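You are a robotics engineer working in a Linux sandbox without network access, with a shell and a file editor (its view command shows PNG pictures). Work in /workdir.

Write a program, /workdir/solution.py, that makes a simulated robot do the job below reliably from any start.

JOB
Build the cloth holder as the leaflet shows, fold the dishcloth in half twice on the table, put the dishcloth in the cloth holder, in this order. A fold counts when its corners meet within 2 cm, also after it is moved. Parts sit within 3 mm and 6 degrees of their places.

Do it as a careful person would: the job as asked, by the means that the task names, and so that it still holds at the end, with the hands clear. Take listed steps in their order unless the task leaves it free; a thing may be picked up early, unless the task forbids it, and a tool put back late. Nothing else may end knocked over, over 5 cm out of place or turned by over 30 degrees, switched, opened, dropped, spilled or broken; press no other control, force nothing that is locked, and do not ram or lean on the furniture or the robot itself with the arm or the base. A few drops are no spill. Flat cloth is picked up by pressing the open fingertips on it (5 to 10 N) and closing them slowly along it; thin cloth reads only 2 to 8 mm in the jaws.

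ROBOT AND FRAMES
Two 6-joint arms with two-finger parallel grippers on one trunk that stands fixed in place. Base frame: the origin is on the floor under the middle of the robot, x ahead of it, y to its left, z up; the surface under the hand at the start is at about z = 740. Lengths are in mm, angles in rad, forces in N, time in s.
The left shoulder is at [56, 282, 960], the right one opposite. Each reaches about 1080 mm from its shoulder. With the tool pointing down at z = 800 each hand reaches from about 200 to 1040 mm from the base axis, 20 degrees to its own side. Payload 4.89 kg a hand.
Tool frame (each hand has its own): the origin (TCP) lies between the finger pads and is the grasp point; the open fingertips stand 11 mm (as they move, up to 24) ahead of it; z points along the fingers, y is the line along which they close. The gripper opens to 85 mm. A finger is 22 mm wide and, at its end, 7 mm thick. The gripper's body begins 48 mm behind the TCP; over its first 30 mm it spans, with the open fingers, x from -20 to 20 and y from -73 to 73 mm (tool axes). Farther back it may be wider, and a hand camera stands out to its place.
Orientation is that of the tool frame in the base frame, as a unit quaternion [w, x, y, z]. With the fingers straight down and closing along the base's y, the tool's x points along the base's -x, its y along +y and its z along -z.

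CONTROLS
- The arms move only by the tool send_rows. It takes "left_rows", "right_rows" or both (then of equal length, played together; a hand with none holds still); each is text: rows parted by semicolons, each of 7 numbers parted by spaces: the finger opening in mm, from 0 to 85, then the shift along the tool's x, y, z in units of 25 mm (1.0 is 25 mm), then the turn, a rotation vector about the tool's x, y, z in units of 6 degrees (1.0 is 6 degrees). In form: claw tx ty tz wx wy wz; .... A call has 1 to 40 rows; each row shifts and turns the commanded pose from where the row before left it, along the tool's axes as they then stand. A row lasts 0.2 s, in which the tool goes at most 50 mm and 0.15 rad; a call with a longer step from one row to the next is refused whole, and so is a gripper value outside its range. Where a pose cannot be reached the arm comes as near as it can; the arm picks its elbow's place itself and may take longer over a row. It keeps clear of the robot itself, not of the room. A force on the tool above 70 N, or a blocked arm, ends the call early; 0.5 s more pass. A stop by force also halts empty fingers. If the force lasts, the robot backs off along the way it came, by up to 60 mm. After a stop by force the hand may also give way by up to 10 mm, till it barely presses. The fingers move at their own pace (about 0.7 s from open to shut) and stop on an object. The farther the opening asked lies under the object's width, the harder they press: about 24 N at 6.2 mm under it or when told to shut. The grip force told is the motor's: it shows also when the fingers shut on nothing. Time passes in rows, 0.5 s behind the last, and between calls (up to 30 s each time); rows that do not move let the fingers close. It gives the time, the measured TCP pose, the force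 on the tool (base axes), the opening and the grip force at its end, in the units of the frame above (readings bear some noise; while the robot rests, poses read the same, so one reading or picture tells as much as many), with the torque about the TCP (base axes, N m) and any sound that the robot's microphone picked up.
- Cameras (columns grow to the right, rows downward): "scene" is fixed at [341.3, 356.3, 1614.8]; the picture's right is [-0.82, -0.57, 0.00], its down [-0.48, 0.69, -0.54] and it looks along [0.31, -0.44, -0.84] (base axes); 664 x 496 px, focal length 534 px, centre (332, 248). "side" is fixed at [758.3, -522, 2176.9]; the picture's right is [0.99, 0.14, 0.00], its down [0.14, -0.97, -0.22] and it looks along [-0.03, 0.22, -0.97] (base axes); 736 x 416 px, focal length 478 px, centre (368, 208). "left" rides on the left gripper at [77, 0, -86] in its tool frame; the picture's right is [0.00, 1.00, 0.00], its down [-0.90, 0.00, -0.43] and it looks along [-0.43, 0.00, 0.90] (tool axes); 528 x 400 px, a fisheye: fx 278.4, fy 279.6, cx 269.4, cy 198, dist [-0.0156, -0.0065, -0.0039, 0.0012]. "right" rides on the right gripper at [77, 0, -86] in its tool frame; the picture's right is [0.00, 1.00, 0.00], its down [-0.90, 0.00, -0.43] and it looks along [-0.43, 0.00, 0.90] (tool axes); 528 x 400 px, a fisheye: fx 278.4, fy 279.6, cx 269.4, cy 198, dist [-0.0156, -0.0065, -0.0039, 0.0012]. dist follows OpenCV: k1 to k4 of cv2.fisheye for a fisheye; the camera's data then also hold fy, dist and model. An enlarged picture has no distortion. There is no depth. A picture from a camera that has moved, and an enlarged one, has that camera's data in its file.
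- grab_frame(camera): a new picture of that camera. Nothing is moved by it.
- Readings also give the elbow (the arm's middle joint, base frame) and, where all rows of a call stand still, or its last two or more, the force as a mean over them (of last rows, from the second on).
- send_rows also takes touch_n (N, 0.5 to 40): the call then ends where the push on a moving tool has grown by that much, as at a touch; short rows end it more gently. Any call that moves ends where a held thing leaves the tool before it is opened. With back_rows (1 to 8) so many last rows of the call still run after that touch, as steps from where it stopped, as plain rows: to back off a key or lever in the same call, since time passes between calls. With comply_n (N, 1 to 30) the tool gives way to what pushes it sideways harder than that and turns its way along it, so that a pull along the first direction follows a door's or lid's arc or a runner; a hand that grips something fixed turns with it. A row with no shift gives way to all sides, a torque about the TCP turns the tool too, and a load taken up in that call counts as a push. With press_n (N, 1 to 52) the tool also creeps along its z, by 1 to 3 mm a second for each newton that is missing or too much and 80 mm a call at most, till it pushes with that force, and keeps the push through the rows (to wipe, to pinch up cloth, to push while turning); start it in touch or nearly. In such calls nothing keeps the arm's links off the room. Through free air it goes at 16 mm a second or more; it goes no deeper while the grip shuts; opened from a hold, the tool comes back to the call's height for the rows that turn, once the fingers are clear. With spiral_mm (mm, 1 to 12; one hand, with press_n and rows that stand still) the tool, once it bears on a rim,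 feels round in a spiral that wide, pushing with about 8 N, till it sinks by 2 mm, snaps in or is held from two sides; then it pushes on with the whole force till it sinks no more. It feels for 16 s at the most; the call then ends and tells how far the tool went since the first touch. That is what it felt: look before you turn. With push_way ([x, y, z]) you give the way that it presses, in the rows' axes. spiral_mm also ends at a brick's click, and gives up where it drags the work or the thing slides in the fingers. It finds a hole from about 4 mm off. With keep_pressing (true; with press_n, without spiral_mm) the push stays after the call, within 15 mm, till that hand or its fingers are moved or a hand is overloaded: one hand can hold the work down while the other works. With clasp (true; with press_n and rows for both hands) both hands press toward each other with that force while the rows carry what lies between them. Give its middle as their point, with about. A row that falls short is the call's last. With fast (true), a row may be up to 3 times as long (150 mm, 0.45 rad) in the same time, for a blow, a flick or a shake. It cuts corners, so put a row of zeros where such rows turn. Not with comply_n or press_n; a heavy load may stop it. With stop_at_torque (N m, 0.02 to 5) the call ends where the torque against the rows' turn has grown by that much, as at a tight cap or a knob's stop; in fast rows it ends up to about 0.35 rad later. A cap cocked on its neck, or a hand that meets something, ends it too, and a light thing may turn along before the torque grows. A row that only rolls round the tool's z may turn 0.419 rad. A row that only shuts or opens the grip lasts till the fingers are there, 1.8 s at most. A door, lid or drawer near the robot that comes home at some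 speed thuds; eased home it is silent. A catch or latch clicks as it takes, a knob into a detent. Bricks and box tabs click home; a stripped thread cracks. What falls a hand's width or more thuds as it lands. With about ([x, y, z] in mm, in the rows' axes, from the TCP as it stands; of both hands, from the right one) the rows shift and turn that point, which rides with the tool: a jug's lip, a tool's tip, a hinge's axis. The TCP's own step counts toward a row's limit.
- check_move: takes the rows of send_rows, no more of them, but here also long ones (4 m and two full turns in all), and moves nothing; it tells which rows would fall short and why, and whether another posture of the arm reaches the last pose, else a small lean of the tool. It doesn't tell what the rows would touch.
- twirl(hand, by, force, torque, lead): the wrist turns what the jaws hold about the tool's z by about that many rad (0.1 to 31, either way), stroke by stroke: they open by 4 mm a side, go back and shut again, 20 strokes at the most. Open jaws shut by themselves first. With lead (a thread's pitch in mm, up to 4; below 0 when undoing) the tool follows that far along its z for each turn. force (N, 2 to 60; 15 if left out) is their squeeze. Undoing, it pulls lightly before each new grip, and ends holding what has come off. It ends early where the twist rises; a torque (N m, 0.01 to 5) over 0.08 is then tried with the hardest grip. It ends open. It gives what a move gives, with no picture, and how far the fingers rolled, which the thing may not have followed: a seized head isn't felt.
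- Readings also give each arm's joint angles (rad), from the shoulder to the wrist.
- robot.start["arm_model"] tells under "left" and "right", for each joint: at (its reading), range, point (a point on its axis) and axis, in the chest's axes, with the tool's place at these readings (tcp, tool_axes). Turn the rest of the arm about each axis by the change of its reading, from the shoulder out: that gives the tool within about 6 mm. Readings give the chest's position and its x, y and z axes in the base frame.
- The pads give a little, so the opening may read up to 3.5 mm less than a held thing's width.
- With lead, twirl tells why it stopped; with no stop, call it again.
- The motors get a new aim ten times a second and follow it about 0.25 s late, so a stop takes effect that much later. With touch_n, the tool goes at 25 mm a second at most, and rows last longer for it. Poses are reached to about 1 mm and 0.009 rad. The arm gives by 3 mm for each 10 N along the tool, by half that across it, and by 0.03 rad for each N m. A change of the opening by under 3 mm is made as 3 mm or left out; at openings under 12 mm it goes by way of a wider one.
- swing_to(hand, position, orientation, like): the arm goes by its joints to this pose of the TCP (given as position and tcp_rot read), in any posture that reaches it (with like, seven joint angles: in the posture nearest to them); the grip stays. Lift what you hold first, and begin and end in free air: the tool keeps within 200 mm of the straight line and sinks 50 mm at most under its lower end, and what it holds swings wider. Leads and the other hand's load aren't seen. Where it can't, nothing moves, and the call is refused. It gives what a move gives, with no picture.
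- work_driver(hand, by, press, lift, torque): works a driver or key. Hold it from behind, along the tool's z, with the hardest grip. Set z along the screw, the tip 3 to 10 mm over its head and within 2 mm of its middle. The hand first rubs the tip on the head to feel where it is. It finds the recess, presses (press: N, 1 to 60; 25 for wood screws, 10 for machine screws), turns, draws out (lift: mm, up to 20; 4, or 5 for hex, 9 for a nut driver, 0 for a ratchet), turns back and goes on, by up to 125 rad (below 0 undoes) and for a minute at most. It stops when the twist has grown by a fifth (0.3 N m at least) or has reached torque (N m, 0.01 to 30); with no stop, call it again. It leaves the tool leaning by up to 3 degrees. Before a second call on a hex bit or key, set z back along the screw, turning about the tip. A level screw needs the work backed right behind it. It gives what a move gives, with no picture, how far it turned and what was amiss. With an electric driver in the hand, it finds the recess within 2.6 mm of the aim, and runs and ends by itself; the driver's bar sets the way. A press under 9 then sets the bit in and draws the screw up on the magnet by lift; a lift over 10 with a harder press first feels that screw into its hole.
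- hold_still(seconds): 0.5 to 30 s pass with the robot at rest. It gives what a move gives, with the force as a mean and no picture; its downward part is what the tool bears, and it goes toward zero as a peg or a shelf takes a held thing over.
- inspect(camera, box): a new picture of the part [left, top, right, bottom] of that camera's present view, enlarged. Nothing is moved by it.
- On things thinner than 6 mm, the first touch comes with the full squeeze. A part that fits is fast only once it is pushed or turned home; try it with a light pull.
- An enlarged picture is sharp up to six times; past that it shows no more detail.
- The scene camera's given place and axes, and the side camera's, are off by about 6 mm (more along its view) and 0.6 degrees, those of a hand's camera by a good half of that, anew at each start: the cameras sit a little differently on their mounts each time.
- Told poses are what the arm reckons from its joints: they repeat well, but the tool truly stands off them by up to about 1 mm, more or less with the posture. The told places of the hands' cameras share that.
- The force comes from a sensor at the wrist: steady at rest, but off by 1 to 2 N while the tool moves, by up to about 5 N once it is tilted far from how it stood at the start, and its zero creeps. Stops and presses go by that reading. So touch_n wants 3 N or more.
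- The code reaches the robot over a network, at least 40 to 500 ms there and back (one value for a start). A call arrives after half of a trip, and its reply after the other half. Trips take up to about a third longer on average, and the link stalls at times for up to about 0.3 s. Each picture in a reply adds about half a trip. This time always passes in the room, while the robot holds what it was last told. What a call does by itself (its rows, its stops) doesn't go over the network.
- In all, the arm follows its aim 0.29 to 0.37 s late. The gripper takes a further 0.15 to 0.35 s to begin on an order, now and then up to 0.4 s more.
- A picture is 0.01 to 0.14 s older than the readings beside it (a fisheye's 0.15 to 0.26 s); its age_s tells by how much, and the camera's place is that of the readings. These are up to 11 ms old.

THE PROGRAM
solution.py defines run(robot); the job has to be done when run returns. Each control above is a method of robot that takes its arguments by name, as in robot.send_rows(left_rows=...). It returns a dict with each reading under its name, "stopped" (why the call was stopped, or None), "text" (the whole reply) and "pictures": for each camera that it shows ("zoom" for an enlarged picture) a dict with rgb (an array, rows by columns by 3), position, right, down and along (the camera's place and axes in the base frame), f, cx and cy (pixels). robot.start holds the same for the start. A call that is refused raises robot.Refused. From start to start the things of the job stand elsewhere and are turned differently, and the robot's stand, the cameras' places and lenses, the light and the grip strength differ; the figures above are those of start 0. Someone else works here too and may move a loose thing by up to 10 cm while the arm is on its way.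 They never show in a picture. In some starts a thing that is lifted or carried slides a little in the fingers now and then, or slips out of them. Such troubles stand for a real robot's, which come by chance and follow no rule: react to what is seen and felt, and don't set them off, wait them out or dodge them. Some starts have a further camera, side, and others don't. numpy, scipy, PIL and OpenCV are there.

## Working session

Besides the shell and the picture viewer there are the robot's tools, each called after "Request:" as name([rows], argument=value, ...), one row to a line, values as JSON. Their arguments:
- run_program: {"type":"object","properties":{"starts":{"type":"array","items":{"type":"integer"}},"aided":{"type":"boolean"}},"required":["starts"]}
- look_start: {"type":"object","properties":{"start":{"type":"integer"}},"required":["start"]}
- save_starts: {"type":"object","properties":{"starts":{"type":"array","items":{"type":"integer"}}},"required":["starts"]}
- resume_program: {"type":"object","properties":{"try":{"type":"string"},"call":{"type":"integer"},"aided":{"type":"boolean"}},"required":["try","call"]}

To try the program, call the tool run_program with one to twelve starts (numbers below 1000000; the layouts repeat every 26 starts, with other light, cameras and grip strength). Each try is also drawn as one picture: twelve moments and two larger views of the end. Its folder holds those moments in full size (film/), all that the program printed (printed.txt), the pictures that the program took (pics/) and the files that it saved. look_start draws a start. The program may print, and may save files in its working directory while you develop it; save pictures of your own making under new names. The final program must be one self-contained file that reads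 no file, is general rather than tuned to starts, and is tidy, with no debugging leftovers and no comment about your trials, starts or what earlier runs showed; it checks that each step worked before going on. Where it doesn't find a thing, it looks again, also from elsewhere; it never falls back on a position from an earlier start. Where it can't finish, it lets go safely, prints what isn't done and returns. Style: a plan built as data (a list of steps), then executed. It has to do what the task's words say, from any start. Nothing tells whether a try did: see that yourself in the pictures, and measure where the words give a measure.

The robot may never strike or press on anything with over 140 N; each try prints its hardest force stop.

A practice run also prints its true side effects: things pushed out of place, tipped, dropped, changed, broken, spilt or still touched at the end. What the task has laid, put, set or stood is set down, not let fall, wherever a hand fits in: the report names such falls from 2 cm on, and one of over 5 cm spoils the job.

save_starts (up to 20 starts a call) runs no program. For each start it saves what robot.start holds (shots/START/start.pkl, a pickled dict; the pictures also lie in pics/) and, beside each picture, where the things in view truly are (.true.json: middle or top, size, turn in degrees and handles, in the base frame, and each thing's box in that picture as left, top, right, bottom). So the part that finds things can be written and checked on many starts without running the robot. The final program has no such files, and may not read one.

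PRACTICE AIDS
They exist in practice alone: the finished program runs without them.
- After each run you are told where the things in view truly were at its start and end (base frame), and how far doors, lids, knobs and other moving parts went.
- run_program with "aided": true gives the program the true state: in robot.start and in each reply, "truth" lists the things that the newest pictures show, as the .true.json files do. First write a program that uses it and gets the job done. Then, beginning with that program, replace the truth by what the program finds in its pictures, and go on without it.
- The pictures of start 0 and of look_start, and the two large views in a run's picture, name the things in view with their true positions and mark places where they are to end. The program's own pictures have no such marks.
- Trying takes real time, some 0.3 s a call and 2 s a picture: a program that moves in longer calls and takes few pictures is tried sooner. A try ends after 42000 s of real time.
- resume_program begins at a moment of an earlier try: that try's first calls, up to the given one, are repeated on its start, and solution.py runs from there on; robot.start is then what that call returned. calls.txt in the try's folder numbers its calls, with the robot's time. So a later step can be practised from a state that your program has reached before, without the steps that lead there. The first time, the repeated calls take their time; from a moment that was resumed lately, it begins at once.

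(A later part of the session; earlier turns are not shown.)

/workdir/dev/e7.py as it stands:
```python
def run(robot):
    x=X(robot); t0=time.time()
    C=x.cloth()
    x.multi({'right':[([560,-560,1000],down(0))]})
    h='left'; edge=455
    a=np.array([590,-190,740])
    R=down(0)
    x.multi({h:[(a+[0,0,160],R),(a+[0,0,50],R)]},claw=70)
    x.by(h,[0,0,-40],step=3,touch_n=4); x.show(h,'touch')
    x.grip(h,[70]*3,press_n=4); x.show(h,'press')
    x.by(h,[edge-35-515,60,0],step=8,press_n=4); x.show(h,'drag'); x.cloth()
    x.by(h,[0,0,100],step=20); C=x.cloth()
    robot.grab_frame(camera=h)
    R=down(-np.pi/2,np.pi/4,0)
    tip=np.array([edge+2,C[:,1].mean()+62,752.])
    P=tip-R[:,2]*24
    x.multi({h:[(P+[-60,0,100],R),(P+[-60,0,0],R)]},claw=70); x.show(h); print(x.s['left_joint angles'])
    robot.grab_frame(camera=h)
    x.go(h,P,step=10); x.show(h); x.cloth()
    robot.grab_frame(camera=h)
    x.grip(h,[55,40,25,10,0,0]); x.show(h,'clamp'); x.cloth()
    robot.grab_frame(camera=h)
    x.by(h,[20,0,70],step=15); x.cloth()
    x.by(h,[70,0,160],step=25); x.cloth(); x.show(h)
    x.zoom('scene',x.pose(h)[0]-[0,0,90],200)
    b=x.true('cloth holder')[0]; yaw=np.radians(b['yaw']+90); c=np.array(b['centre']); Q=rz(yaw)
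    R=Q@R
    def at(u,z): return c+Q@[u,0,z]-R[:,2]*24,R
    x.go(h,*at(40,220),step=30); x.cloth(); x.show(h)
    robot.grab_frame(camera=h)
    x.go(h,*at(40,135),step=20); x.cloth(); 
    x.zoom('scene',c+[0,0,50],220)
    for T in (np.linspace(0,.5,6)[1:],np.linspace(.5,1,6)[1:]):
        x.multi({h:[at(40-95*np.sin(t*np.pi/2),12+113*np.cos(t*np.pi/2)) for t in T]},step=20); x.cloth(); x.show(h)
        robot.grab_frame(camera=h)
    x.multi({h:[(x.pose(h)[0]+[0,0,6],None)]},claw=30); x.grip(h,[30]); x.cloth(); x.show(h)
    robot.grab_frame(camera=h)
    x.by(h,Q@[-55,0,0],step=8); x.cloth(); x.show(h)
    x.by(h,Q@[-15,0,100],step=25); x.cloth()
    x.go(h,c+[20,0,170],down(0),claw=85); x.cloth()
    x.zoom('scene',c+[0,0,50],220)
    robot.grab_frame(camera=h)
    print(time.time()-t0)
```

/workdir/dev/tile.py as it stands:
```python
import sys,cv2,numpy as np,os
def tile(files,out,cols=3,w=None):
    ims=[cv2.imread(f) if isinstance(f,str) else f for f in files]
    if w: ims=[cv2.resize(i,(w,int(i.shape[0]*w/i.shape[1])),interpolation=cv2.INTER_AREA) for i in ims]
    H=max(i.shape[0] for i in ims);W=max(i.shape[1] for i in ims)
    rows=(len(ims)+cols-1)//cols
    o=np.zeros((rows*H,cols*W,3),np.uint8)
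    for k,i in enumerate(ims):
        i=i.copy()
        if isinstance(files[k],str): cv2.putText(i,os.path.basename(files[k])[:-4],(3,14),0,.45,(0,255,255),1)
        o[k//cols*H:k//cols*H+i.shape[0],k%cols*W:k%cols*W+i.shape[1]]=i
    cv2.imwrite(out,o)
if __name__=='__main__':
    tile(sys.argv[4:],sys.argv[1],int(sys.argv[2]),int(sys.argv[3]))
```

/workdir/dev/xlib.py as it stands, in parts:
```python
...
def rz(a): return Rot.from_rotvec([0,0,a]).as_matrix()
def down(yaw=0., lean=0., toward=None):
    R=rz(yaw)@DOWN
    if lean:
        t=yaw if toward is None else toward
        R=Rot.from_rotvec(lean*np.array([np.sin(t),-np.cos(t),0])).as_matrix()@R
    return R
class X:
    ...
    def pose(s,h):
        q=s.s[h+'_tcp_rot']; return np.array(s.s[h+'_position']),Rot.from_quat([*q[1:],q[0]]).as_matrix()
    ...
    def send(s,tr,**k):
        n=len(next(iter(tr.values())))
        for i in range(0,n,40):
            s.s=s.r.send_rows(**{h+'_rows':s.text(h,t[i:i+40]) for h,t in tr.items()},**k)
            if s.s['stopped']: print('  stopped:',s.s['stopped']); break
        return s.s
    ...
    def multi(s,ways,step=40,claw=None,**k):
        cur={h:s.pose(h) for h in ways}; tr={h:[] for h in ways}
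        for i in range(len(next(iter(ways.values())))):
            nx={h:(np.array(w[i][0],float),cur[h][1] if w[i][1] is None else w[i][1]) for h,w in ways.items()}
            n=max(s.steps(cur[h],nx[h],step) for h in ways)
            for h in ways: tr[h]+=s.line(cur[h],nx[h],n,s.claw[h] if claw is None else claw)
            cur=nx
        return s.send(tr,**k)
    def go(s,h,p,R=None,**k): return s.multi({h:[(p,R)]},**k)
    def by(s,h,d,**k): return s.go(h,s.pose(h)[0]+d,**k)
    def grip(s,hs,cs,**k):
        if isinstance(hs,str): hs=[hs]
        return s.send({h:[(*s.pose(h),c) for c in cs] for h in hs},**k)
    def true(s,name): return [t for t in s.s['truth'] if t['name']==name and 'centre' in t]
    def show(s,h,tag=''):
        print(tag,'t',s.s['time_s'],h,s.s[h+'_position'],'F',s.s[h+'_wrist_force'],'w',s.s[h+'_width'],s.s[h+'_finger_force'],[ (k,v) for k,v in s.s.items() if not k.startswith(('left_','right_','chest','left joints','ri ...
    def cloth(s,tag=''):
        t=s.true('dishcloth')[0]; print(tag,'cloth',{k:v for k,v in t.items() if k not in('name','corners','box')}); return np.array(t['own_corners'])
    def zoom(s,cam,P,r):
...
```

View /workdir/view/a.png

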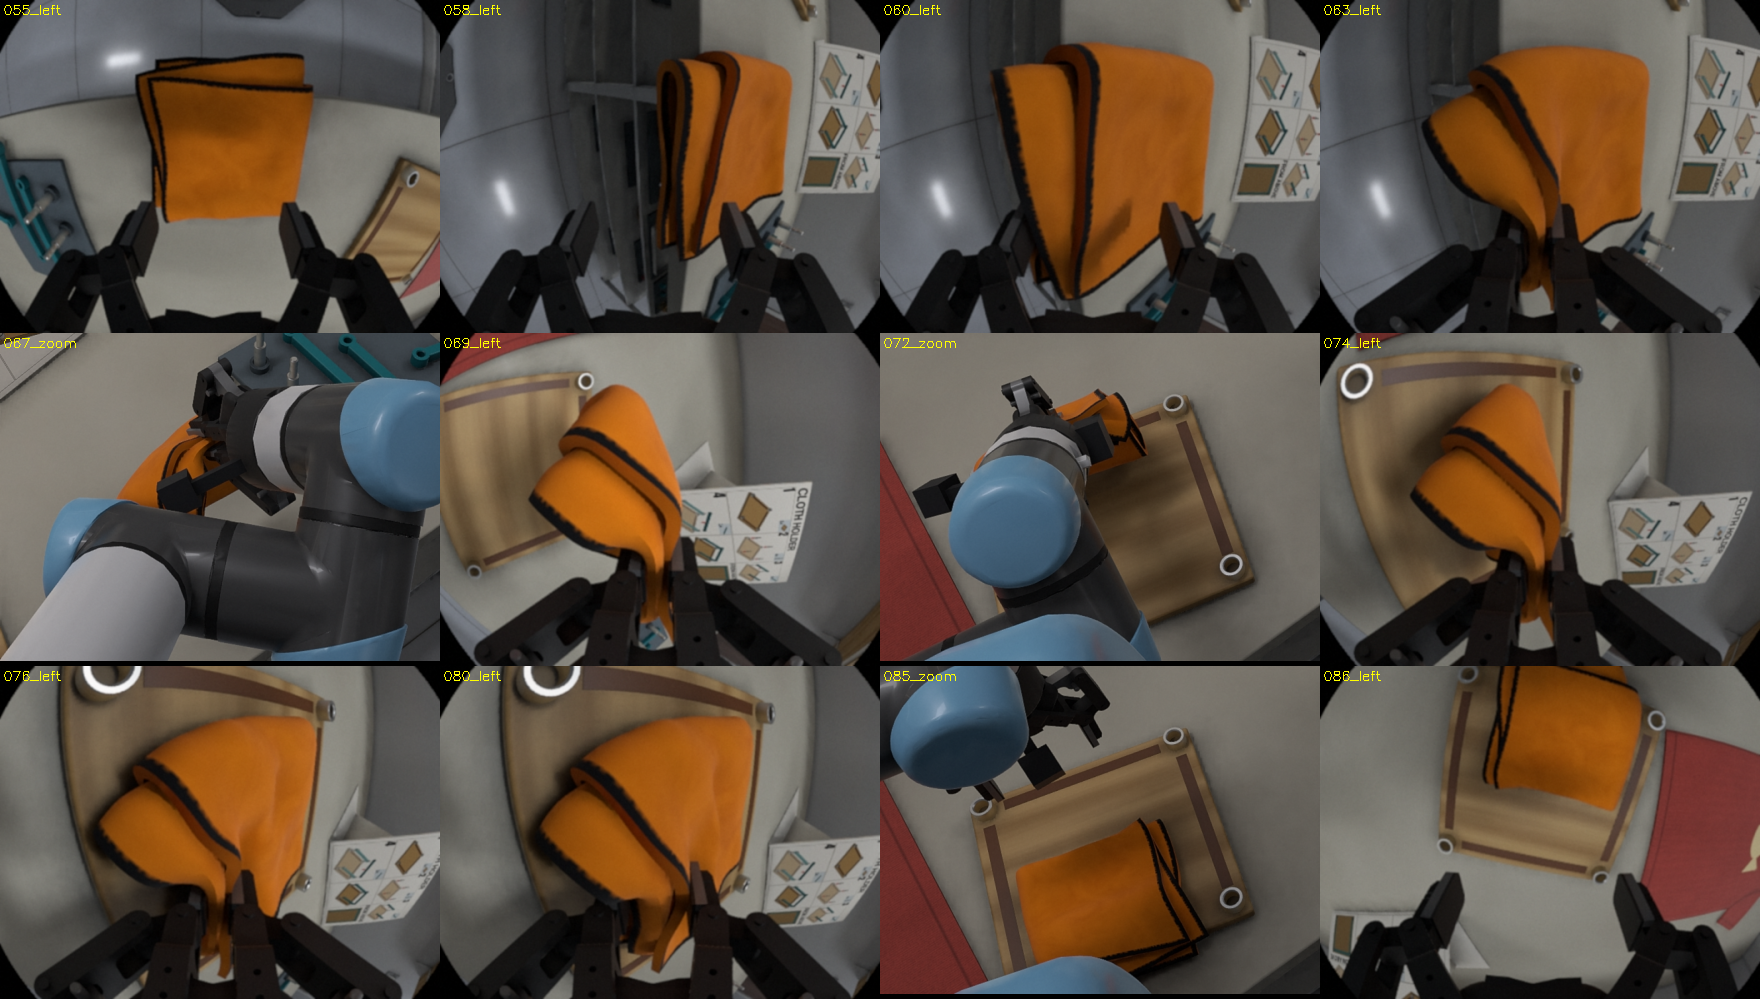

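```bash
cd /workdir
sed -n 35,46p runs/011_start16/calls.txt
python3 - <<'E'
s=open('/workdir/dev/e7.py').read()
a=s.index("    x.multi({'right'"); b=s.index("    R=down(-np.pi/2")
s=s[:a]+"    h='left'; edge=455\n"+s[b:]
s=s.replace("C[:,1].mean()+62","C[:,1].mean()+38")
s=s.replace("    robot.grab_frame(camera=h)\n    x.go(h,P,step=10); x.show(h); x.cloth()\n    robot.grab_frame(camera=h)\n","    x.go(h,P,step=15)\n")
s=s.replace("[55,40,25,10,0,0]","[35,0]")
a=s.index("    x.multi({h:[(x.pose(h)[0]+[0,0,6]"); b=s.index("    x.go(h,c+[20,0,170]")
s=s[:a]+"""    p=x.pose(h)[0]; up=R[:,1]*np.sign(R[2,1])
    x.send({h:[(p+up*(w-10)/2,R,w) for w in (20,30,40,50,50)]}); x.cloth(); x.show(h)
    robot.grab_frame(camera=h)
    x.by(h,Q@[-20,0,12],step=6); x.cloth(); x.show(h)
    robot.grab_frame(camera=h)
    x.by(h,Q@[-30,0,20],step=6); x.cloth(); x.show(h)
    x.by(h,Q@[-15,0,100],step=25); x.cloth()
"""+s[b:]
open('/workdir/dev/e8.py','w').write(s)
E
cat dev/xlib.py dev/e8.py > solution.py
```

```text
35 65.0 s send_rows
36 69.4 s send_rows
37 72.0 s send_rows
38 73.4 s send_rows
39 77.1 s send_rows
40 78.9 s send_rows
41 79.1 s grab_frame
42 83.1 s send_rows
43 83.3 s grab_frame
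44 85.4 s send_rows
45 85.6 s grab_frame
46 94.5 s send_rows
```

Request:
resume_program(try="011_start16", call=40, aided=true)

```text
start 16: the program ran to its end; ended at 113 s after 25 calls; force stops 0; side effects: none; picture: runs/012_start16/film.png
truly, at the start (base frame, mm): cloth holder middle [649.0, 183.0, 754.0], turned -103.0 degrees; corner post middle [555.0, -355.0, 784.0], turned -90.0 degrees; corner post middle [615.0, -355.0, 784.0], turned -90.0 degrees; corner post middle [675.0, -355.0, 784.0], turned -90.0 degrees; corner post middle [735.0, -355.0, 784.0], turned -90.0 degrees; holder rail middle [604.0, -611.0, 754.0], turned -11.0 degrees; holder rail middle [591.0, -457.0, 757.0], turned 89.0 degrees; holder rail middle [645.0, -415.0, 757.0], turned -90.0 degrees; dishcloth middle [656.0, -131.0, 743.0], its own corners [[501.0, 27.0, 743.0], [498.0, -275.0, 745.0], [802.0, -283.0, 743.0], [804.0, 19.0, 743.0]], 100% lying open; table top [845.0, -140.0, 740.0], turned 90.0 degrees; cloth holder top [649.0, 183.0, 754.0], turned -103.0 degrees; rail board middle [645.0, -440.0, 750.0], turned -90.0 degrees
truly, at the end (base frame, mm): cloth holder middle [649.0, 183.0, 754.0], turned -103.0 degrees; corner post middle [555.0, -355.0, 784.0], turned -90.0 degrees; corner post middle [615.0, -355.0, 784.0], turned -90.0 degrees; corner post middle [675.0, -355.0, 784.0], turned -90.0 degrees; corner post middle [735.0, -355.0, 784.0], turned -90.0 degrees; holder rail middle [604.0, -611.0, 754.0], turned -11.0 degrees; holder rail middle [591.0, -457.0, 757.0], turned 89.0 degrees; holder rail middle [645.0, -415.0, 757.0], turned -90.0 degrees; dishcloth middle [635.0, 212.0, 773.0], its own corners [[562.0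, 163.0, 786.0], [581.0, 160.0, 757.0], [562.0, 168.0, 757.0], [561.0, 149.0, 768.0]], 24% lying open; table top [845.0, -140.0, 740.0], turned 90.0 degrees; cloth holder top [649.0, 183.0, 754.0], turned -103.0 degrees; rail board middle [645.0, -440.0, 750.0], turned -90.0 degrees; red t-shirt middle [745.0, 566.0, 742.0], its own corners (two of the hem, then the upper outer ends) [[578.0, 335.0, 742.0], [911.0, 335.0, 742.0], [997.0, 681.0, 743.0], [493.0, 681.0, 743.0]], the middle of its top edge [745.0, 769.0, 742.0], 100% lying open
.0, 'own_corners': [[459.0, -195.0, 849.0], [471.0, -195.0, 808.0], [462.0, -181.0, 813.0], [465.0, -208.0, 823.0]], 'lies_open': 0.21}
 cloth {'centre': [556.0, -137.0, 941.0], 'top_z': 1008.0, 'own_corners': [[529.0, -195.0, 1008.0], [541.0, -195.0, 968.0], [532.0, -181.0, 973.0], [535.0, -208.0, 983.0]], 'lies_open': 0.16}
 t 91.0 left [529.9, -160.4, 998.7] F [-0.7, 0.4, 0.3] w 10.9 41.9 []
 cloth {'centre': [700.0, 194.0, 932.0], 'top_z': 1000.0, 'own_corners': [[662.0, 145.0, 1000.0], [675.0, 142.0, 960.0], [669.0, 159.0, 965.0], [668.0, 130.0, 976.0]], 'lies_open': 0.15}
 t 94.9 left [670.9, 178.6, 991.0] F [-1.3, 0.0, 1.3] w 10.4 42.2 []
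 cloth {'centre': [702.0, 193.0, 846.0], 'top_z': 914.0, 'own_corners': [[662.0, 143.0, 914.0], [676.0, 140.0, 874.0], [669.0, 157.0, 880.0], [668.0, 128.0, 890.0]], 'lies_open': 0.15}
 cloth {'centre': [648.0, 209.0, 809.0], 'top_z': 872.0, 'own_corners': [[597.0, 160.0, 872.0], [611.0, 157.0, 832.0], [604.0, 174.0, 838.0], [603.0, 145.0, 849.0]], 'lies_open': 0.18}
 t 99.0 left [605.8, 193.5, 863.6] F [-0.5, 0.1, 1.0] w 10.4 42.2 []
 cloth {'centre': [634.0, 213.0, 771.0], 'top_z': 797.0, 'own_corners': [[568.0, 166.0, 791.0], [584.0, 165.0, 756.0], [577.0, 179.0, 758.0], [574.0, 151.0, 769.0]], 'lies_open': 0.22}
 t 101.0 left [578.8, 198.8, 784.2] F [-1.5, -0.1, 4.5] w 10.4 41.0 []
 cloth {'centre': [636.0, 211.0, 774.0], 'top_z': 801.0, 'own_corners': [[569.0, 158.0, 795.0], [583.0, 159.0, 757.0], [570.0, 172.0, 765.0], [570.0, 150.0, 766.0]], 'lies_open': 0.23}
 t 103.0 left [592.6, 196.3, 796.8] F [-0.6, 1.2, 0.1] w 50.3 0.1 []
 cloth {'centre': [635.0, 212.0, 774.0], 'top_z': 801.0, 'own_corners': [[563.0, 163.0, 792.0], [581.0, 160.0, 757.0], [557.0, 170.0, 772.0], [556.0, 150.0, 779.0]], 'lies_open': 0.24}
 t 104.8 left [573.8, 200.8, 808.4] F [-1.1, 0.3, 0.4] w 50.3 0.1 []
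 cloth {'centre': [635.0, 212.0, 773.0], 'top_z': 798.0, 'own_corners': [[562.0, 163.0, 786.0], [581.0, 160.0, 757.0], [562.0, 168.0, 757.0], [561.0, 149.0, 768.0]], 'lies_open': 0.24}
 t 107.3 left [544.9, 206.5, 828.4] F [-0.9, 0.3, 0.9] w 50.3 0.0 []
 cloth {'centre': [635.0, 212.0, 773.0], 'top_z': 798.0, 'own_corners': [[562.0, 163.0, 786.0], [581.0, 160.0, 757.0], [562.0, 168.0, 757.0], [561.0, 149.0, 768.0]], 'lies_open': 0.24}
 cloth {'centre': [635.0, 212.0, 773.0], 'top_z': 798.0, 'own_corners': [[562.0, 163.0, 786.0], [581.0, 160.0, 757.0], [562.0, 168.0, 757.0], [561.0, 149.0, 768.0]], 'lies_open': 0.24}
147.06268954277039
```

```bash
cd /workdir; head -7 runs/012_start16/printed.txt | cut -c1-230; python3 dev/tile.py view/a.png 4 440 $(ls runs/012_start16/pics/*.png | grep -v scene | tail -11)
```

```text
 cloth {'centre': [491.0, -127.0, 752.0], 'top_z': 781.0, 'own_corners': [[427.0, -194.0, 758.0], [428.0, -198.0, 735.0], [411.0, -193.0, 736.0], [425.0, -210.0, 745.0]], 'lies_open': 0.28}
 t 82.9 left [380.1, -161.1, 768.7] F [-1.4, 0.1, 1.0] w 70.0 0.0 []
[1.093, 0.829, 0.0, 1.834, 3.096, 2.246, -0.628]
clamp t 86.7 left [439.5, -160.7, 769.8] F [-0.9, 0.3, 2.1] w 10.9 41.7 []
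 cloth {'centre': [492.0, -126.0, 754.0], 'top_z': 780.0, 'own_corners': [[438.0, -195.0, 779.0], [446.0, -190.0, 742.0], [442.0, -181.0, 743.0], [443.0, -208.0, 754.0]], 'lies_open': 0.26}
 cloth {'centre': [499.0, -131.0, 789.0], 'top_z': 849.0, 'own_corners': [[459.0, -195.0, 849.0], [471.0, -195.0, 808.0], [462.0, -181.0, 813.0], [465.0, -208.0, 823.0]], 'lies_open': 0.21}
 cloth {'centre': [556.0, -137.0, 941.0], 'top_z': 1008.0, 'own_corners': [[529.0, -195.0, 1008.0], [541.0, -195.0, 968.0], [532.0, -181.0, 973.0], [535.0, -208.0, 983.0]], 'lies_open': 0.16}
```

View /workdir/view/a.png

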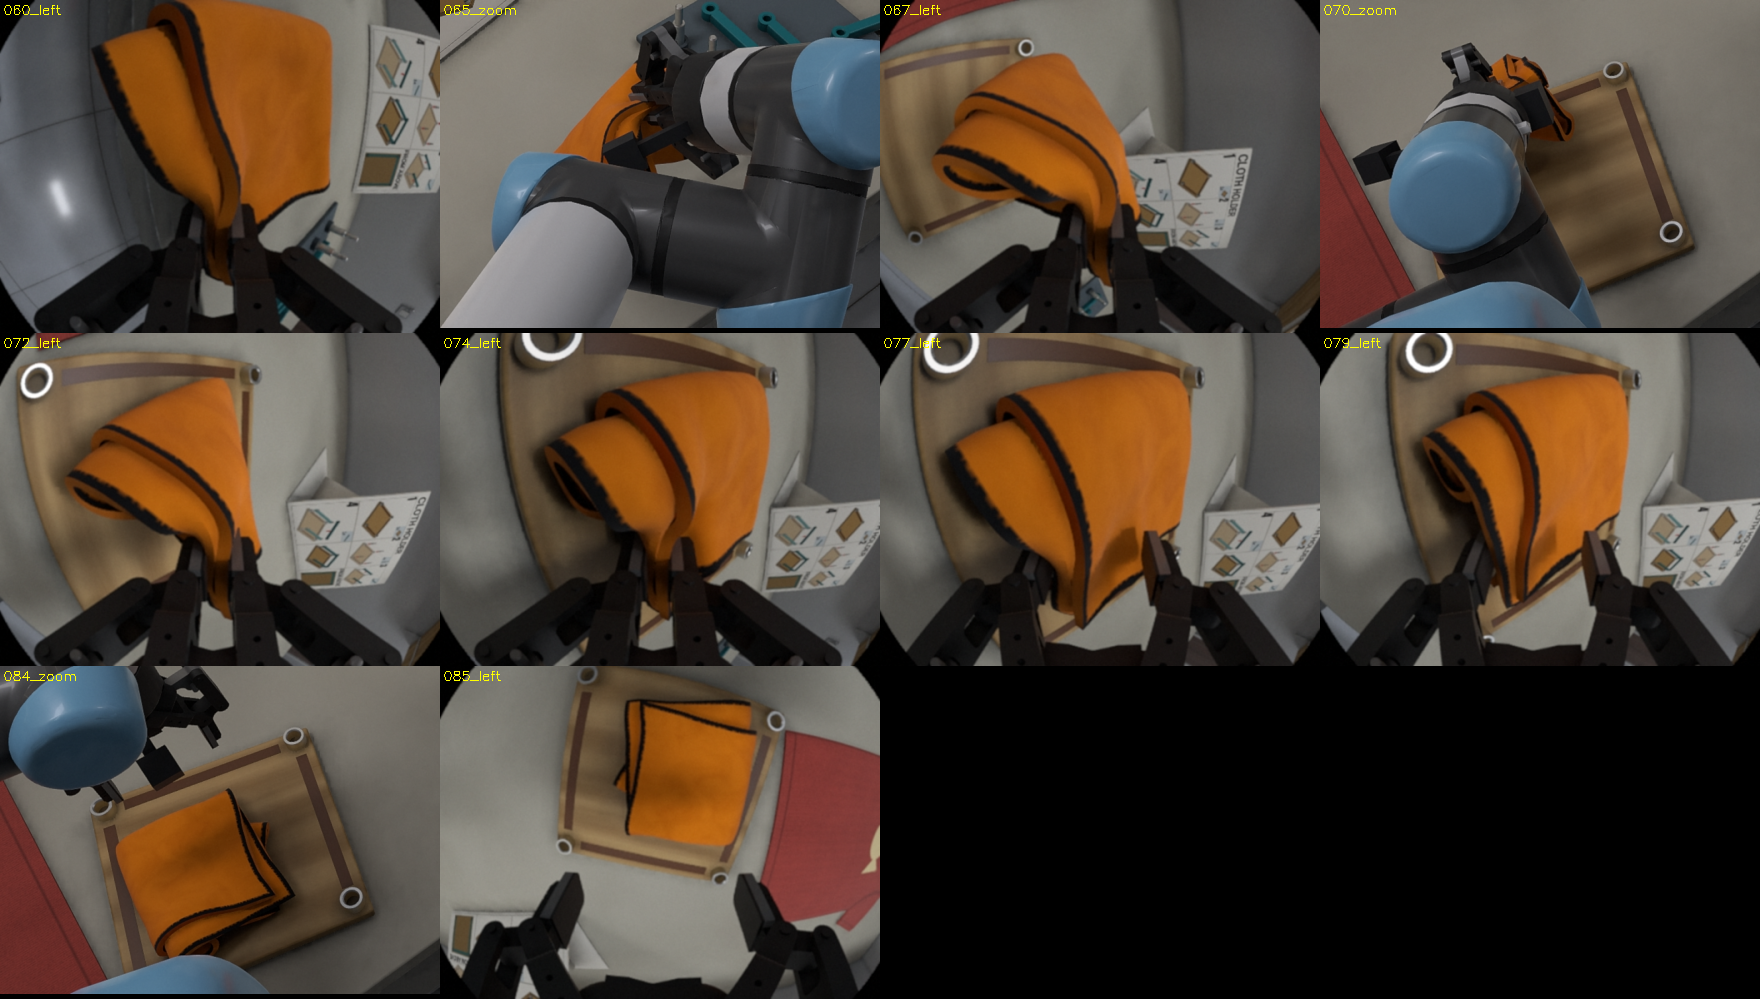

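```bash
cd /workdir; 
cat > dev/e9.py <<'E'
def run(robot):
    x=X(robot); t0=time.time()
    C=x.cloth()
    h='left'; edge=455
    R=down(-np.pi/2,np.radians(55),0)
    tip=np.array([edge+1,C[:,1].mean()+52,750.])
    P=tip-R[:,2]*24
    x.multi({h:[(P+[-60,0,100],R),(P+[-60,0,0],R),(P,R)]},claw=70,step=25); x.show(h); print(x.s['left_joint angles'])
    x.grip(h,[35,0]); x.show(h,'clamp'); x.cloth()
    b=x.true('cloth holder')[0]; yaw=np.radians(b['yaw']+90); c=np.array(b['centre']); Q=rz(yaw)
    def at(u,z,lean,v=-20):
        R=Q@down(-np.pi/2,np.radians(lean),0); return c+Q@[u,v,z]-R[:,2]*24,R
    R2=down(-np.pi/2,np.radians(90),0)
    x.multi({h:[(P+[20,0,70],None),(P+[90,0,200],R2),at(0,190,90)]},step=25); x.show(h); x.cloth(); print(x.s['left_joint angles'])
    x.go('right',c+Q@[0,-230,120],Q@down(-np.pi/2,np.radians(85),np.pi/2),claw=85); x.show('right')
    def look(): robot.inspect(camera='right',box=[120,20,420,320])
    look()
    x.go(h,*at(0,190,55)); look(); x.cloth()
    x.go(h,*at(0,190,110)); look(); x.cloth(); print(x.s['left_joint angles'])
    x.go(h,*at(10,130,90),step=20); look(); x.cloth()
    x.go(h,*at(-25,85,85),step=15); look(); x.cloth()
    x.go(h,*at(-45,45,65),step=15); look(); x.cloth()
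    x.go(h,*at(-45,14,50),step=10); look(); x.cloth(); x.show(h)
    p,R=x.pose(h); up=R[:,1]*np.sign(R[2,1])
    x.send({h:[(p+up*(w-10)/2,R,w) for w in (20,30,40,50,50)]}); x.cloth(); x.show(h)
    look()
    x.by(h,Q@[-50,0,32],step=6); x.cloth(); x.show(h)
    look()
    print(time.time()-t0)
E
cat dev/xlib.py dev/e9.py > solution.py
```

```text
(no output)
```

Request:
resume_program(try="011_start16", call=40, aided=true)

```text
start 16: the program ran to its end; ended at 113 s after 21 calls; force stops 0; side effects: none; picture: runs/013_start16/film.png
truly, at the start (base frame, mm): cloth holder middle [649.0, 183.0, 754.0], turned -103.0 degrees; corner post middle [555.0, -355.0, 784.0], turned -90.0 degrees; corner post middle [615.0, -355.0, 784.0], turned -90.0 degrees; corner post middle [675.0, -355.0, 784.0], turned -90.0 degrees; corner post middle [735.0, -355.0, 784.0], turned -90.0 degrees; holder rail middle [604.0, -611.0, 754.0], turned -11.0 degrees; holder rail middle [591.0, -457.0, 757.0], turned 89.0 degrees; holder rail middle [645.0, -415.0, 757.0], turned -90.0 degrees; dishcloth middle [656.0, -131.0, 743.0], its own corners [[501.0, 27.0, 743.0], [498.0, -275.0, 745.0], [802.0, -283.0, 743.0], [804.0, 19.0, 743.0]], 100% lying open; table top [845.0, -140.0, 740.0], turned 90.0 degrees; cloth holder top [649.0, 183.0, 754.0], turned -103.0 degrees; rail board middle [645.0, -440.0, 750.0], turned -90.0 degrees
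truly, at the end (base frame, mm): cloth holder middle [649.0, 183.0, 754.0], turned -103.0 degrees; corner post middle [555.0, -355.0, 784.0], turned -90.0 degrees; corner post middle [615.0, -355.0, 784.0], turned -90.0 degrees; corner post middle [675.0, -355.0, 784.0], turned -90.0 degrees; corner post middle [735.0, -355.0, 784.0], turned -90.0 degrees; holder rail middle [604.0, -611.0, 754.0], turned -11.0 degrees; holder rail middle [591.0, -456.0, 757.0], turned 90.0 degrees; holder rail middle [777.0, -419.0, 757.0], turned -91.0 degrees; dishcloth middle [491.0, -127.0, 752.0], its own corners [[427.0, -194.0, 758.0], [428.0, -198.0, 735.0], [411.0, -193.0, 736.0], [425.0, -210.0, 745.0]], 28% lying open; table top [845.0, -140.0, 740.0], turned 90.0 degrees; cloth holder top [649.0, 183.0, 754.0], turned -103.0 degrees; cloth holder leaflet middle [1001.0, -161.0, 873.0], turned -78.0 degrees; rail board middle [645.0, -440.0, 750.0], turned -90.0 degrees; red t-shirt middle [745.0, 566.0, 742.0], its own corners (two of the hem, then the upper outer ends) [[578.0, 335.0, 742.0], [911.0, 335.0, 742.0], [997.0, 681.0, 743.0], [493.0, 681.0, 743.0]], the middle of its top edge [745.0, 769.0, 742.0], 100% lying open
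opped in row 16 (right hand): the arm was blocked; the commanded pose is now the measured one
 t 95.6 right [598.6, -47.2, 875.5] F [-2.6, -2.4, -0.5] w 85.2 0.0 [('the right forearm leant on something, up to 46 N', ''), ('stops so far', 1), ('stopped in row 16 (right hand)', 'the arm was blocked; the commanded pose is now the measured one')]
 cloth {'centre': [491.0, -127.0, 752.0], 'top_z': 781.0, 'own_corners': [[427.0, -194.0, 758.0], [428.0, -198.0, 735.0], [411.0, -193.0, 736.0], [425.0, -210.0, 745.0]], 'lies_open': 0.28}
 cloth {'centre': [491.0, -127.0, 752.0], 'top_z': 781.0, 'own_corners': [[427.0, -194.0, 758.0], [428.0, -198.0, 735.0], [411.0, -193.0, 736.0], [425.0, -210.0, 745.0]], 'lies_open': 0.28}
[0.188, 0.953, 0.0, 2.124, 4.761, 1.534, -1.571]
  stopped: stopped in row 3 (left hand): the arm was blocked (forearm on something outside); the commanded pose is now the measured one
 cloth {'centre': [491.0, -127.0, 752.0], 'top_z': 781.0, 'own_corners': [[427.0, -194.0, 758.0], [428.0, -198.0, 735.0], [411.0, -193.0, 736.0], [425.0, -210.0, 745.0]], 'lies_open': 0.28}
 cloth {'centre': [491.0, -127.0, 752.0], 'top_z': 781.0, 'own_corners': [[427.0, -194.0, 758.0], [428.0, -198.0, 735.0], [411.0, -193.0, 736.0], [425.0, -210.0, 745.0]], 'lies_open': 0.28}
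 cloth {'centre': [491.0, -127.0, 752.0], 'top_z': 781.0, 'own_corners': [[427.0, -194.0, 758.0], [428.0, -198.0, 735.0], [411.0, -193.0, 736.0], [425.0, -210.0, 745.0]], 'lies_open': 0.28}
 cloth {'centre': [491.0, -127.0, 752.0], 'top_z': 781.0, 'own_corners': [[427.0, -194.0, 758.0], [428.0, -198.0, 735.0], [411.0, -193.0, 736.0], [425.0, -210.0, 745.0]], 'lies_open': 0.28}
 t 108.0 left [583.0, 177.6, 783.7] F [-0.9, 0.4, 0.6] w 0.0 33.9 [('hardest press of base, trunk or arm so far', '31 N'), ('stops so far', 2)]
 cloth {'centre': [491.0, -127.0, 752.0], 'top_z': 781.0, 'own_corners': [[427.0, -194.0, 758.0], [428.0, -198.0, 735.0], [411.0, -193.0, 736.0], [425.0, -210.0, 745.0]], 'lies_open': 0.28}
 t 110.1 left [595.9, 175.1, 798.9] F [-1.4, 0.2, 1.0] w 50.3 0.1 [('hardest press of base, trunk or arm so far', '31 N'), ('stops so far', 2)]
 cloth {'centre': [491.0, -127.0, 752.0], 'top_z': 781.0, 'own_corners': [[427.0, -194.0, 758.0], [428.0, -198.0, 735.0], [411.0, -193.0, 736.0], [425.0, -210.0, 745.0]], 'lies_open': 0.28}
 t 113.1 left [546.2, 186.3, 830.9] F [-0.4, 0.3, 0.7] w 50.3 0.0 [('hardest press of base, trunk or arm so far', '31 N'), ('stops so far', 2)]
33.71700668334961
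```

```bash
cd /workdir; head -12 runs/013_start16/printed.txt | cut -c1-430
```

```text
 cloth {'centre': [491.0, -127.0, 752.0], 'top_z': 781.0, 'own_corners': [[427.0, -194.0, 758.0], [428.0, -198.0, 735.0], [411.0, -193.0, 736.0], [425.0, -210.0, 745.0]], 'lies_open': 0.28}
 t 83.1 left [376.2, -146.9, 769.4] F [-1.1, -0.1, 1.3] w 70.0 0.0 [('left hand out of reach, approached as far as the arm can', "row 17 (row 17: the arm would meet the robot's body; short by 6.0 mm and 0.0 rad)")]
[1.133, 0.906, 0.0, 1.859, 3.304, 2.407, -0.681]
clamp t 85.2 left [376.2, -146.9, 769.6] F [-1.1, 0.0, 1.1] w 0.0 34.4 []
 cloth {'centre': [491.0, -127.0, 752.0], 'top_z': 781.0, 'own_corners': [[427.0, -194.0, 758.0], [428.0, -198.0, 735.0], [411.0, -193.0, 736.0], [425.0, -210.0, 745.0]], 'lies_open': 0.28}
 t 91.1 left [620.9, 169.9, 943.8] F [-0.9, 1.7, 1.2] w 0.0 33.7 []
 cloth {'centre': [491.0, -127.0, 752.0], 'top_z': 781.0, 'own_corners': [[427.0, -194.0, 758.0], [428.0, -198.0, 735.0], [411.0, -193.0, 736.0], [425.0, -210.0, 745.0]], 'lies_open': 0.28}
[0.18, 0.871, 0.0, 2.194, 4.641, 1.522, -1.567]
  stopped: stopped in row 16 (right hand): the arm was blocked; the commanded pose is now the measured one
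 t 95.6 right [598.6, -47.2, 875.5] F [-2.6, -2.4, -0.5] w 85.2 0.0 [('the right forearm leant on something, up to 46 N', ''), ('stops so far', 1), ('stopped in row 16 (right hand)', 'the arm was blocked; the commanded pose is now the measured one')]
 cloth {'centre': [491.0, -127.0, 752.0], 'top_z': 781.0, 'own_corners': [[427.0, -194.0, 758.0], [428.0, -198.0, 735.0], [411.0, -193.0, 736.0], [425.0, -210.0, 745.0]], 'lies_open': 0.28}
 cloth {'centre': [491.0, -127.0, 752.0], 'top_z': 781.0, 'own_corners': [[427.0, -194.0, 758.0], [428.0, -198.0, 735.0], [411.0, -193.0, 736.0], [425.0, -210.0, 745.0]], 'lies_open': 0.28}
```

View /workdir/runs/013_start16/film.png

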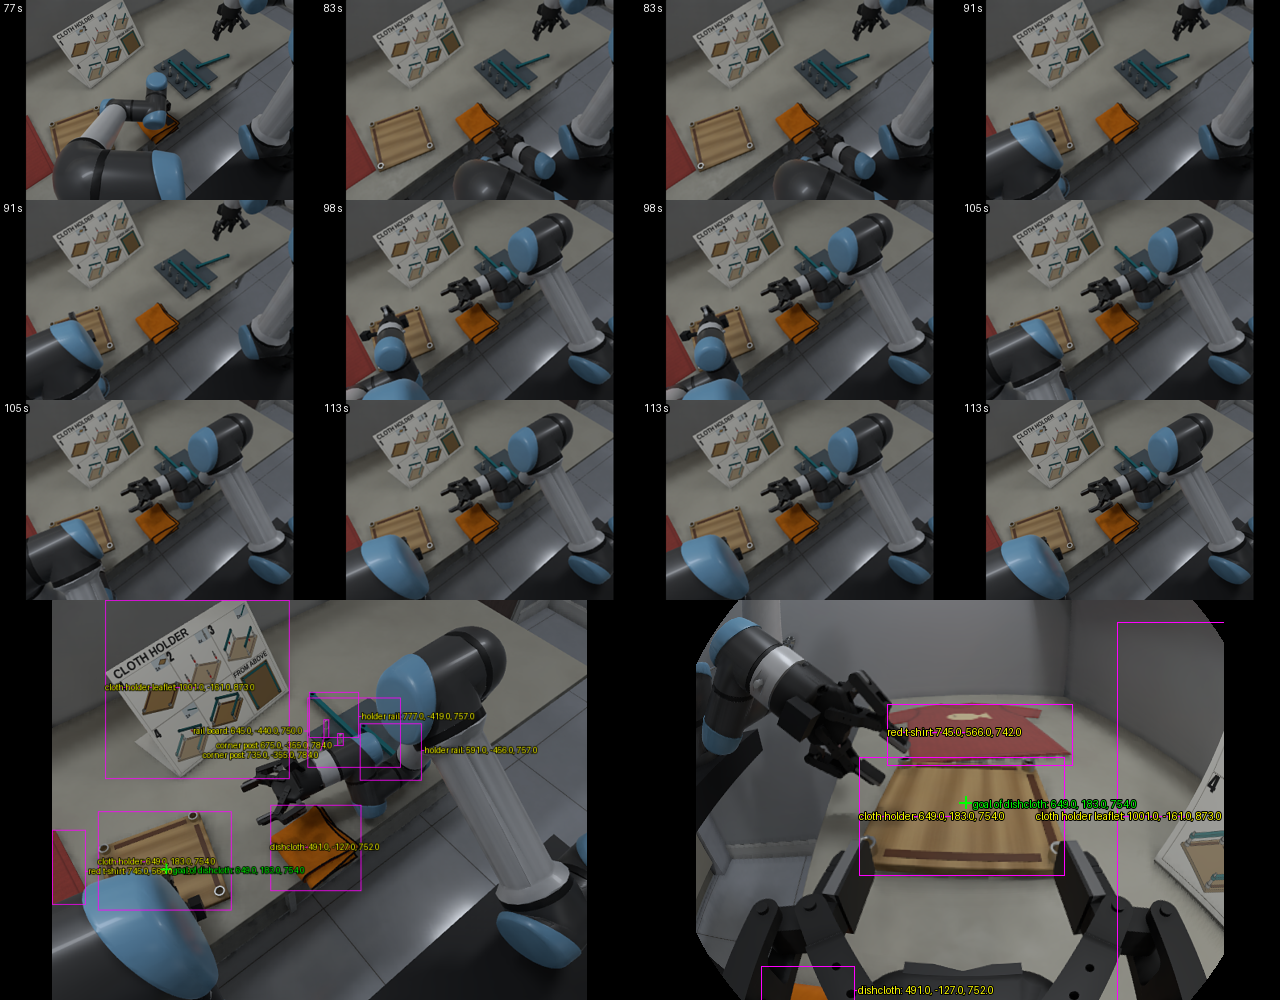

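```bash
cd /workdir
python3 - <<'E'
s=open('/workdir/dev/e9.py').read()
s=s.replace("np.radians(55),0)\n    tip","np.radians(45),0)\n    tip").replace("(P+[-60,0,100],R),(P+[-60,0,0],R),(P,R)","(P+[-40,0,100],R),(P+[-40,0,10],R),(P,R)")
s=s.replace("R2=down(-np.pi/2,np.radians(90),0)","R2=down(-np.pi/2,np.radians(80),0)")
s=s.replace("c+Q@[0,-230,120],Q@down(-np.pi/2,np.radians(85),np.pi/2)","c+Q@[0,-190,110],Q@down(np.pi/2,np.radians(55),np.pi/2)")
s=s.replace("    x.go(h,*at(0,190,110)); look(); x.cloth(); print(x.s['left_joint angles'])\n","")
s=s.replace("x.go(h,*at(10,130,90),step=20)","x.multi({h:[at(10,180,85),at(10,135,80)]},step=20)").replace("at(-25,85,85)","at(-25,95,72)").replace("at(-45,45,65)","at(-45,55,60)").replace("at(-45,14,50)","at(-45,14,47)")
open('/workdir/dev/e9.py','w').write(s)
E
cat dev/xlib.py dev/e9.py > solution.py
```

```text
(no output)
```

Request:
resume_program(try="011_start16", call=40, aided=true)

```text
start 16: the program ran to its end; ended at 112 s after 19 calls; force stops 0; side effects: none; picture: runs/014_start16/film.png
truly, at the start (base frame, mm): cloth holder middle [649.0, 183.0, 754.0], turned -103.0 degrees; corner post middle [555.0, -355.0, 784.0], turned -90.0 degrees; corner post middle [615.0, -355.0, 784.0], turned -90.0 degrees; corner post middle [675.0, -355.0, 784.0], turned -90.0 degrees; corner post middle [735.0, -355.0, 784.0], turned -90.0 degrees; holder rail middle [604.0, -611.0, 754.0], turned -11.0 degrees; holder rail middle [591.0, -457.0, 757.0], turned 89.0 degrees; holder rail middle [645.0, -415.0, 757.0], turned -90.0 degrees; dishcloth middle [656.0, -131.0, 743.0], its own corners [[501.0, 27.0, 743.0], [498.0, -275.0, 745.0], [802.0, -283.0, 743.0], [804.0, 19.0, 743.0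]], 100% lying open; table top [845.0, -140.0, 740.0], turned 90.0 degrees; cloth holder top [649.0, 183.0, 754.0], turned -103.0 degrees; rail board middle [645.0, -440.0, 750.0], turned -90.0 degrees
truly, at the end (base frame, mm): cloth holder middle [649.0, 183.0, 754.0], turned -103.0 degrees; corner post middle [555.0, -355.0, 784.0], turned -90.0 degrees; corner post middle [615.0, -355.0, 784.0], turned -90.0 degrees; corner post middle [675.0, -355.0, 784.0], turned -90.0 degrees; corner post middle [735.0, -355.0, 784.0], turned -90.0 degrees; holder rail middle [604.0, -611.0, 754.0], turned -11.0 degrees; holder rail middle [591.0, -457.0, 757.0], turned 89.0 degrees; holder rail middle [645.0, -415.0, 757.0], turned -90.0 degrees; dishcloth middle [618.0, 189.0, 775.0], its own corners [[558.0, 132.0, 793.0], [564.0, 138.0, 772.0], [549.0, 143.0, 769.0], [555.0, 119.0, 774.0]], 23% lying open; table top [845.0, -140.0, 740.0], turned 90.0 degrees; cloth holder top [649.0, 183.0, 754.0], turned -103.0 degrees; cloth holder leaflet middle [1001.0, -161.0, 873.0], turned -78.0 degrees; red t-shirt middle [745.0, 566.0, 742.0], its own corners (two of the hem, then the upper outer ends) [[578.0, 335.0, 742.0], [911.0, 335.0, 742.0], [997.0, 681.0, 743.0], [493.0, 681.0, 743.0]], the middle of its top edge [745.0, 769.0, 742.0], 100% lying open
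 cloth {'centre': [491.0, -127.0, 752.0], 'top_z': 781.0, 'own_corners': [[427.0, -194.0, 758.0], [428.0, -198.0, 735.0], [411.0, -193.0, 736.0], [425.0, -210.0, 745.0]], 'lies_open': 0.28}
 t 83.5 left [439.5, -146.8, 766.2] F [-1.8, -0.2, 1.2] w 70.0 0.4 []
[0.993, 0.855, 0.0, 1.808, 3.161, 2.201, -0.742]
clamp t 87.1 left [440.0, -146.5, 768.1] F [-1.8, -0.1, 4.4] w 12.4 36.6 []
 cloth {'centre': [487.0, -125.0, 754.0], 'top_z': 789.0, 'own_corners': [[444.0, -190.0, 789.0], [432.0, -189.0, 744.0], [424.0, -178.0, 746.0], [429.0, -204.0, 756.0]], 'lies_open': 0.25}
 t 92.5 left [619.6, 168.6, 943.9] F [-1.6, 0.7, 0.9] w 11.2 32.4 []
 cloth {'centre': [659.0, 175.0, 916.0], 'top_z': 965.0, 'own_corners': [[598.0, 125.0, 956.0], [633.0, 125.0, 916.0], [621.0, 135.0, 915.0], [615.0, 112.0, 922.0]], 'lies_open': 0.17}
[0.187, 0.862, 0.0, 2.201, 4.625, 1.532, -1.576]
 t 96.2 right [606.4, -1.8, 863.7] F [-2.5, -2.0, -0.5] w 85.2 0.2 []
 cloth {'centre': [657.0, 178.0, 910.0], 'top_z': 973.0, 'own_corners': [[614.0, 122.0, 973.0], [620.0, 125.0, 926.0], [611.0, 138.0, 929.0], [612.0, 115.0, 930.0]], 'lies_open': 0.15}
 cloth {'centre': [669.0, 174.0, 857.0], 'top_z': 905.0, 'own_corners': [[611.0, 122.0, 902.0], [636.0, 122.0, 864.0], [626.0, 135.0, 864.0], [629.0, 115.0, 862.0]], 'lies_open': 0.16}
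 cloth {'centre': [637.0, 183.0, 818.0], 'top_z': 868.0, 'own_corners': [[581.0, 129.0, 868.0], [602.0, 129.0, 825.0], [591.0, 148.0, 825.0], [592.0, 129.0, 820.0]], 'lies_open': 0.17}
 cloth {'centre': [620.0, 189.0, 785.0], 'top_z': 835.0, 'own_corners': [[566.0, 133.0, 835.0], [577.0, 135.0, 787.0], [566.0, 155.0, 789.0], [567.0, 135.0, 783.0]], 'lies_open': 0.21}
 cloth {'centre': [621.0, 188.0, 771.0], 'top_z': 804.0, 'own_corners': [[573.0, 135.0, 804.0], [576.0, 132.0, 770.0], [567.0, 150.0, 768.0], [569.0, 127.0, 764.0]], 'lies_open': 0.2}
 t 106.9 left [584.7, 177.4, 788.8] F [0.4, -1.4, 11.5] w 8.8 38.7 []
 cloth {'centre': [621.0, 187.0, 774.0], 'top_z': 807.0, 'own_corners': [[571.0, 124.0, 797.0], [574.0, 136.0, 773.0], [558.0, 147.0, 769.0], [567.0, 117.0, 771.0]], 'lies_open': 0.21}
 t 109.0 left [597.1, 174.9, 799.5] F [-0.9, -0.2, 2.3] w 50.0 0.1 []
 cloth {'centre': [618.0, 189.0, 775.0], 'top_z': 806.0, 'own_corners': [[558.0, 132.0, 793.0], [564.0, 138.0, 772.0], [549.0, 143.0, 769.0], [555.0, 119.0, 774.0]], 'lies_open': 0.23}
 t 112.0 left [548.7, 185.6, 830.7] F [-1.3, 0.0, 0.6] w 50.0 0.1 []
189.8959677219391
```

```bash
cd /workdir; python3 - <<'E'
import sys,glob,cv2; sys.path.insert(0,'dev')
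from tile import tile
tile([cv2.imread(f)[::-1,::-1] for f in sorted(glob.glob('runs/014_start16/pics/*zoom.png'))[-8:]],'view/a.png',4,480)
E
```

```text
(no output)
```

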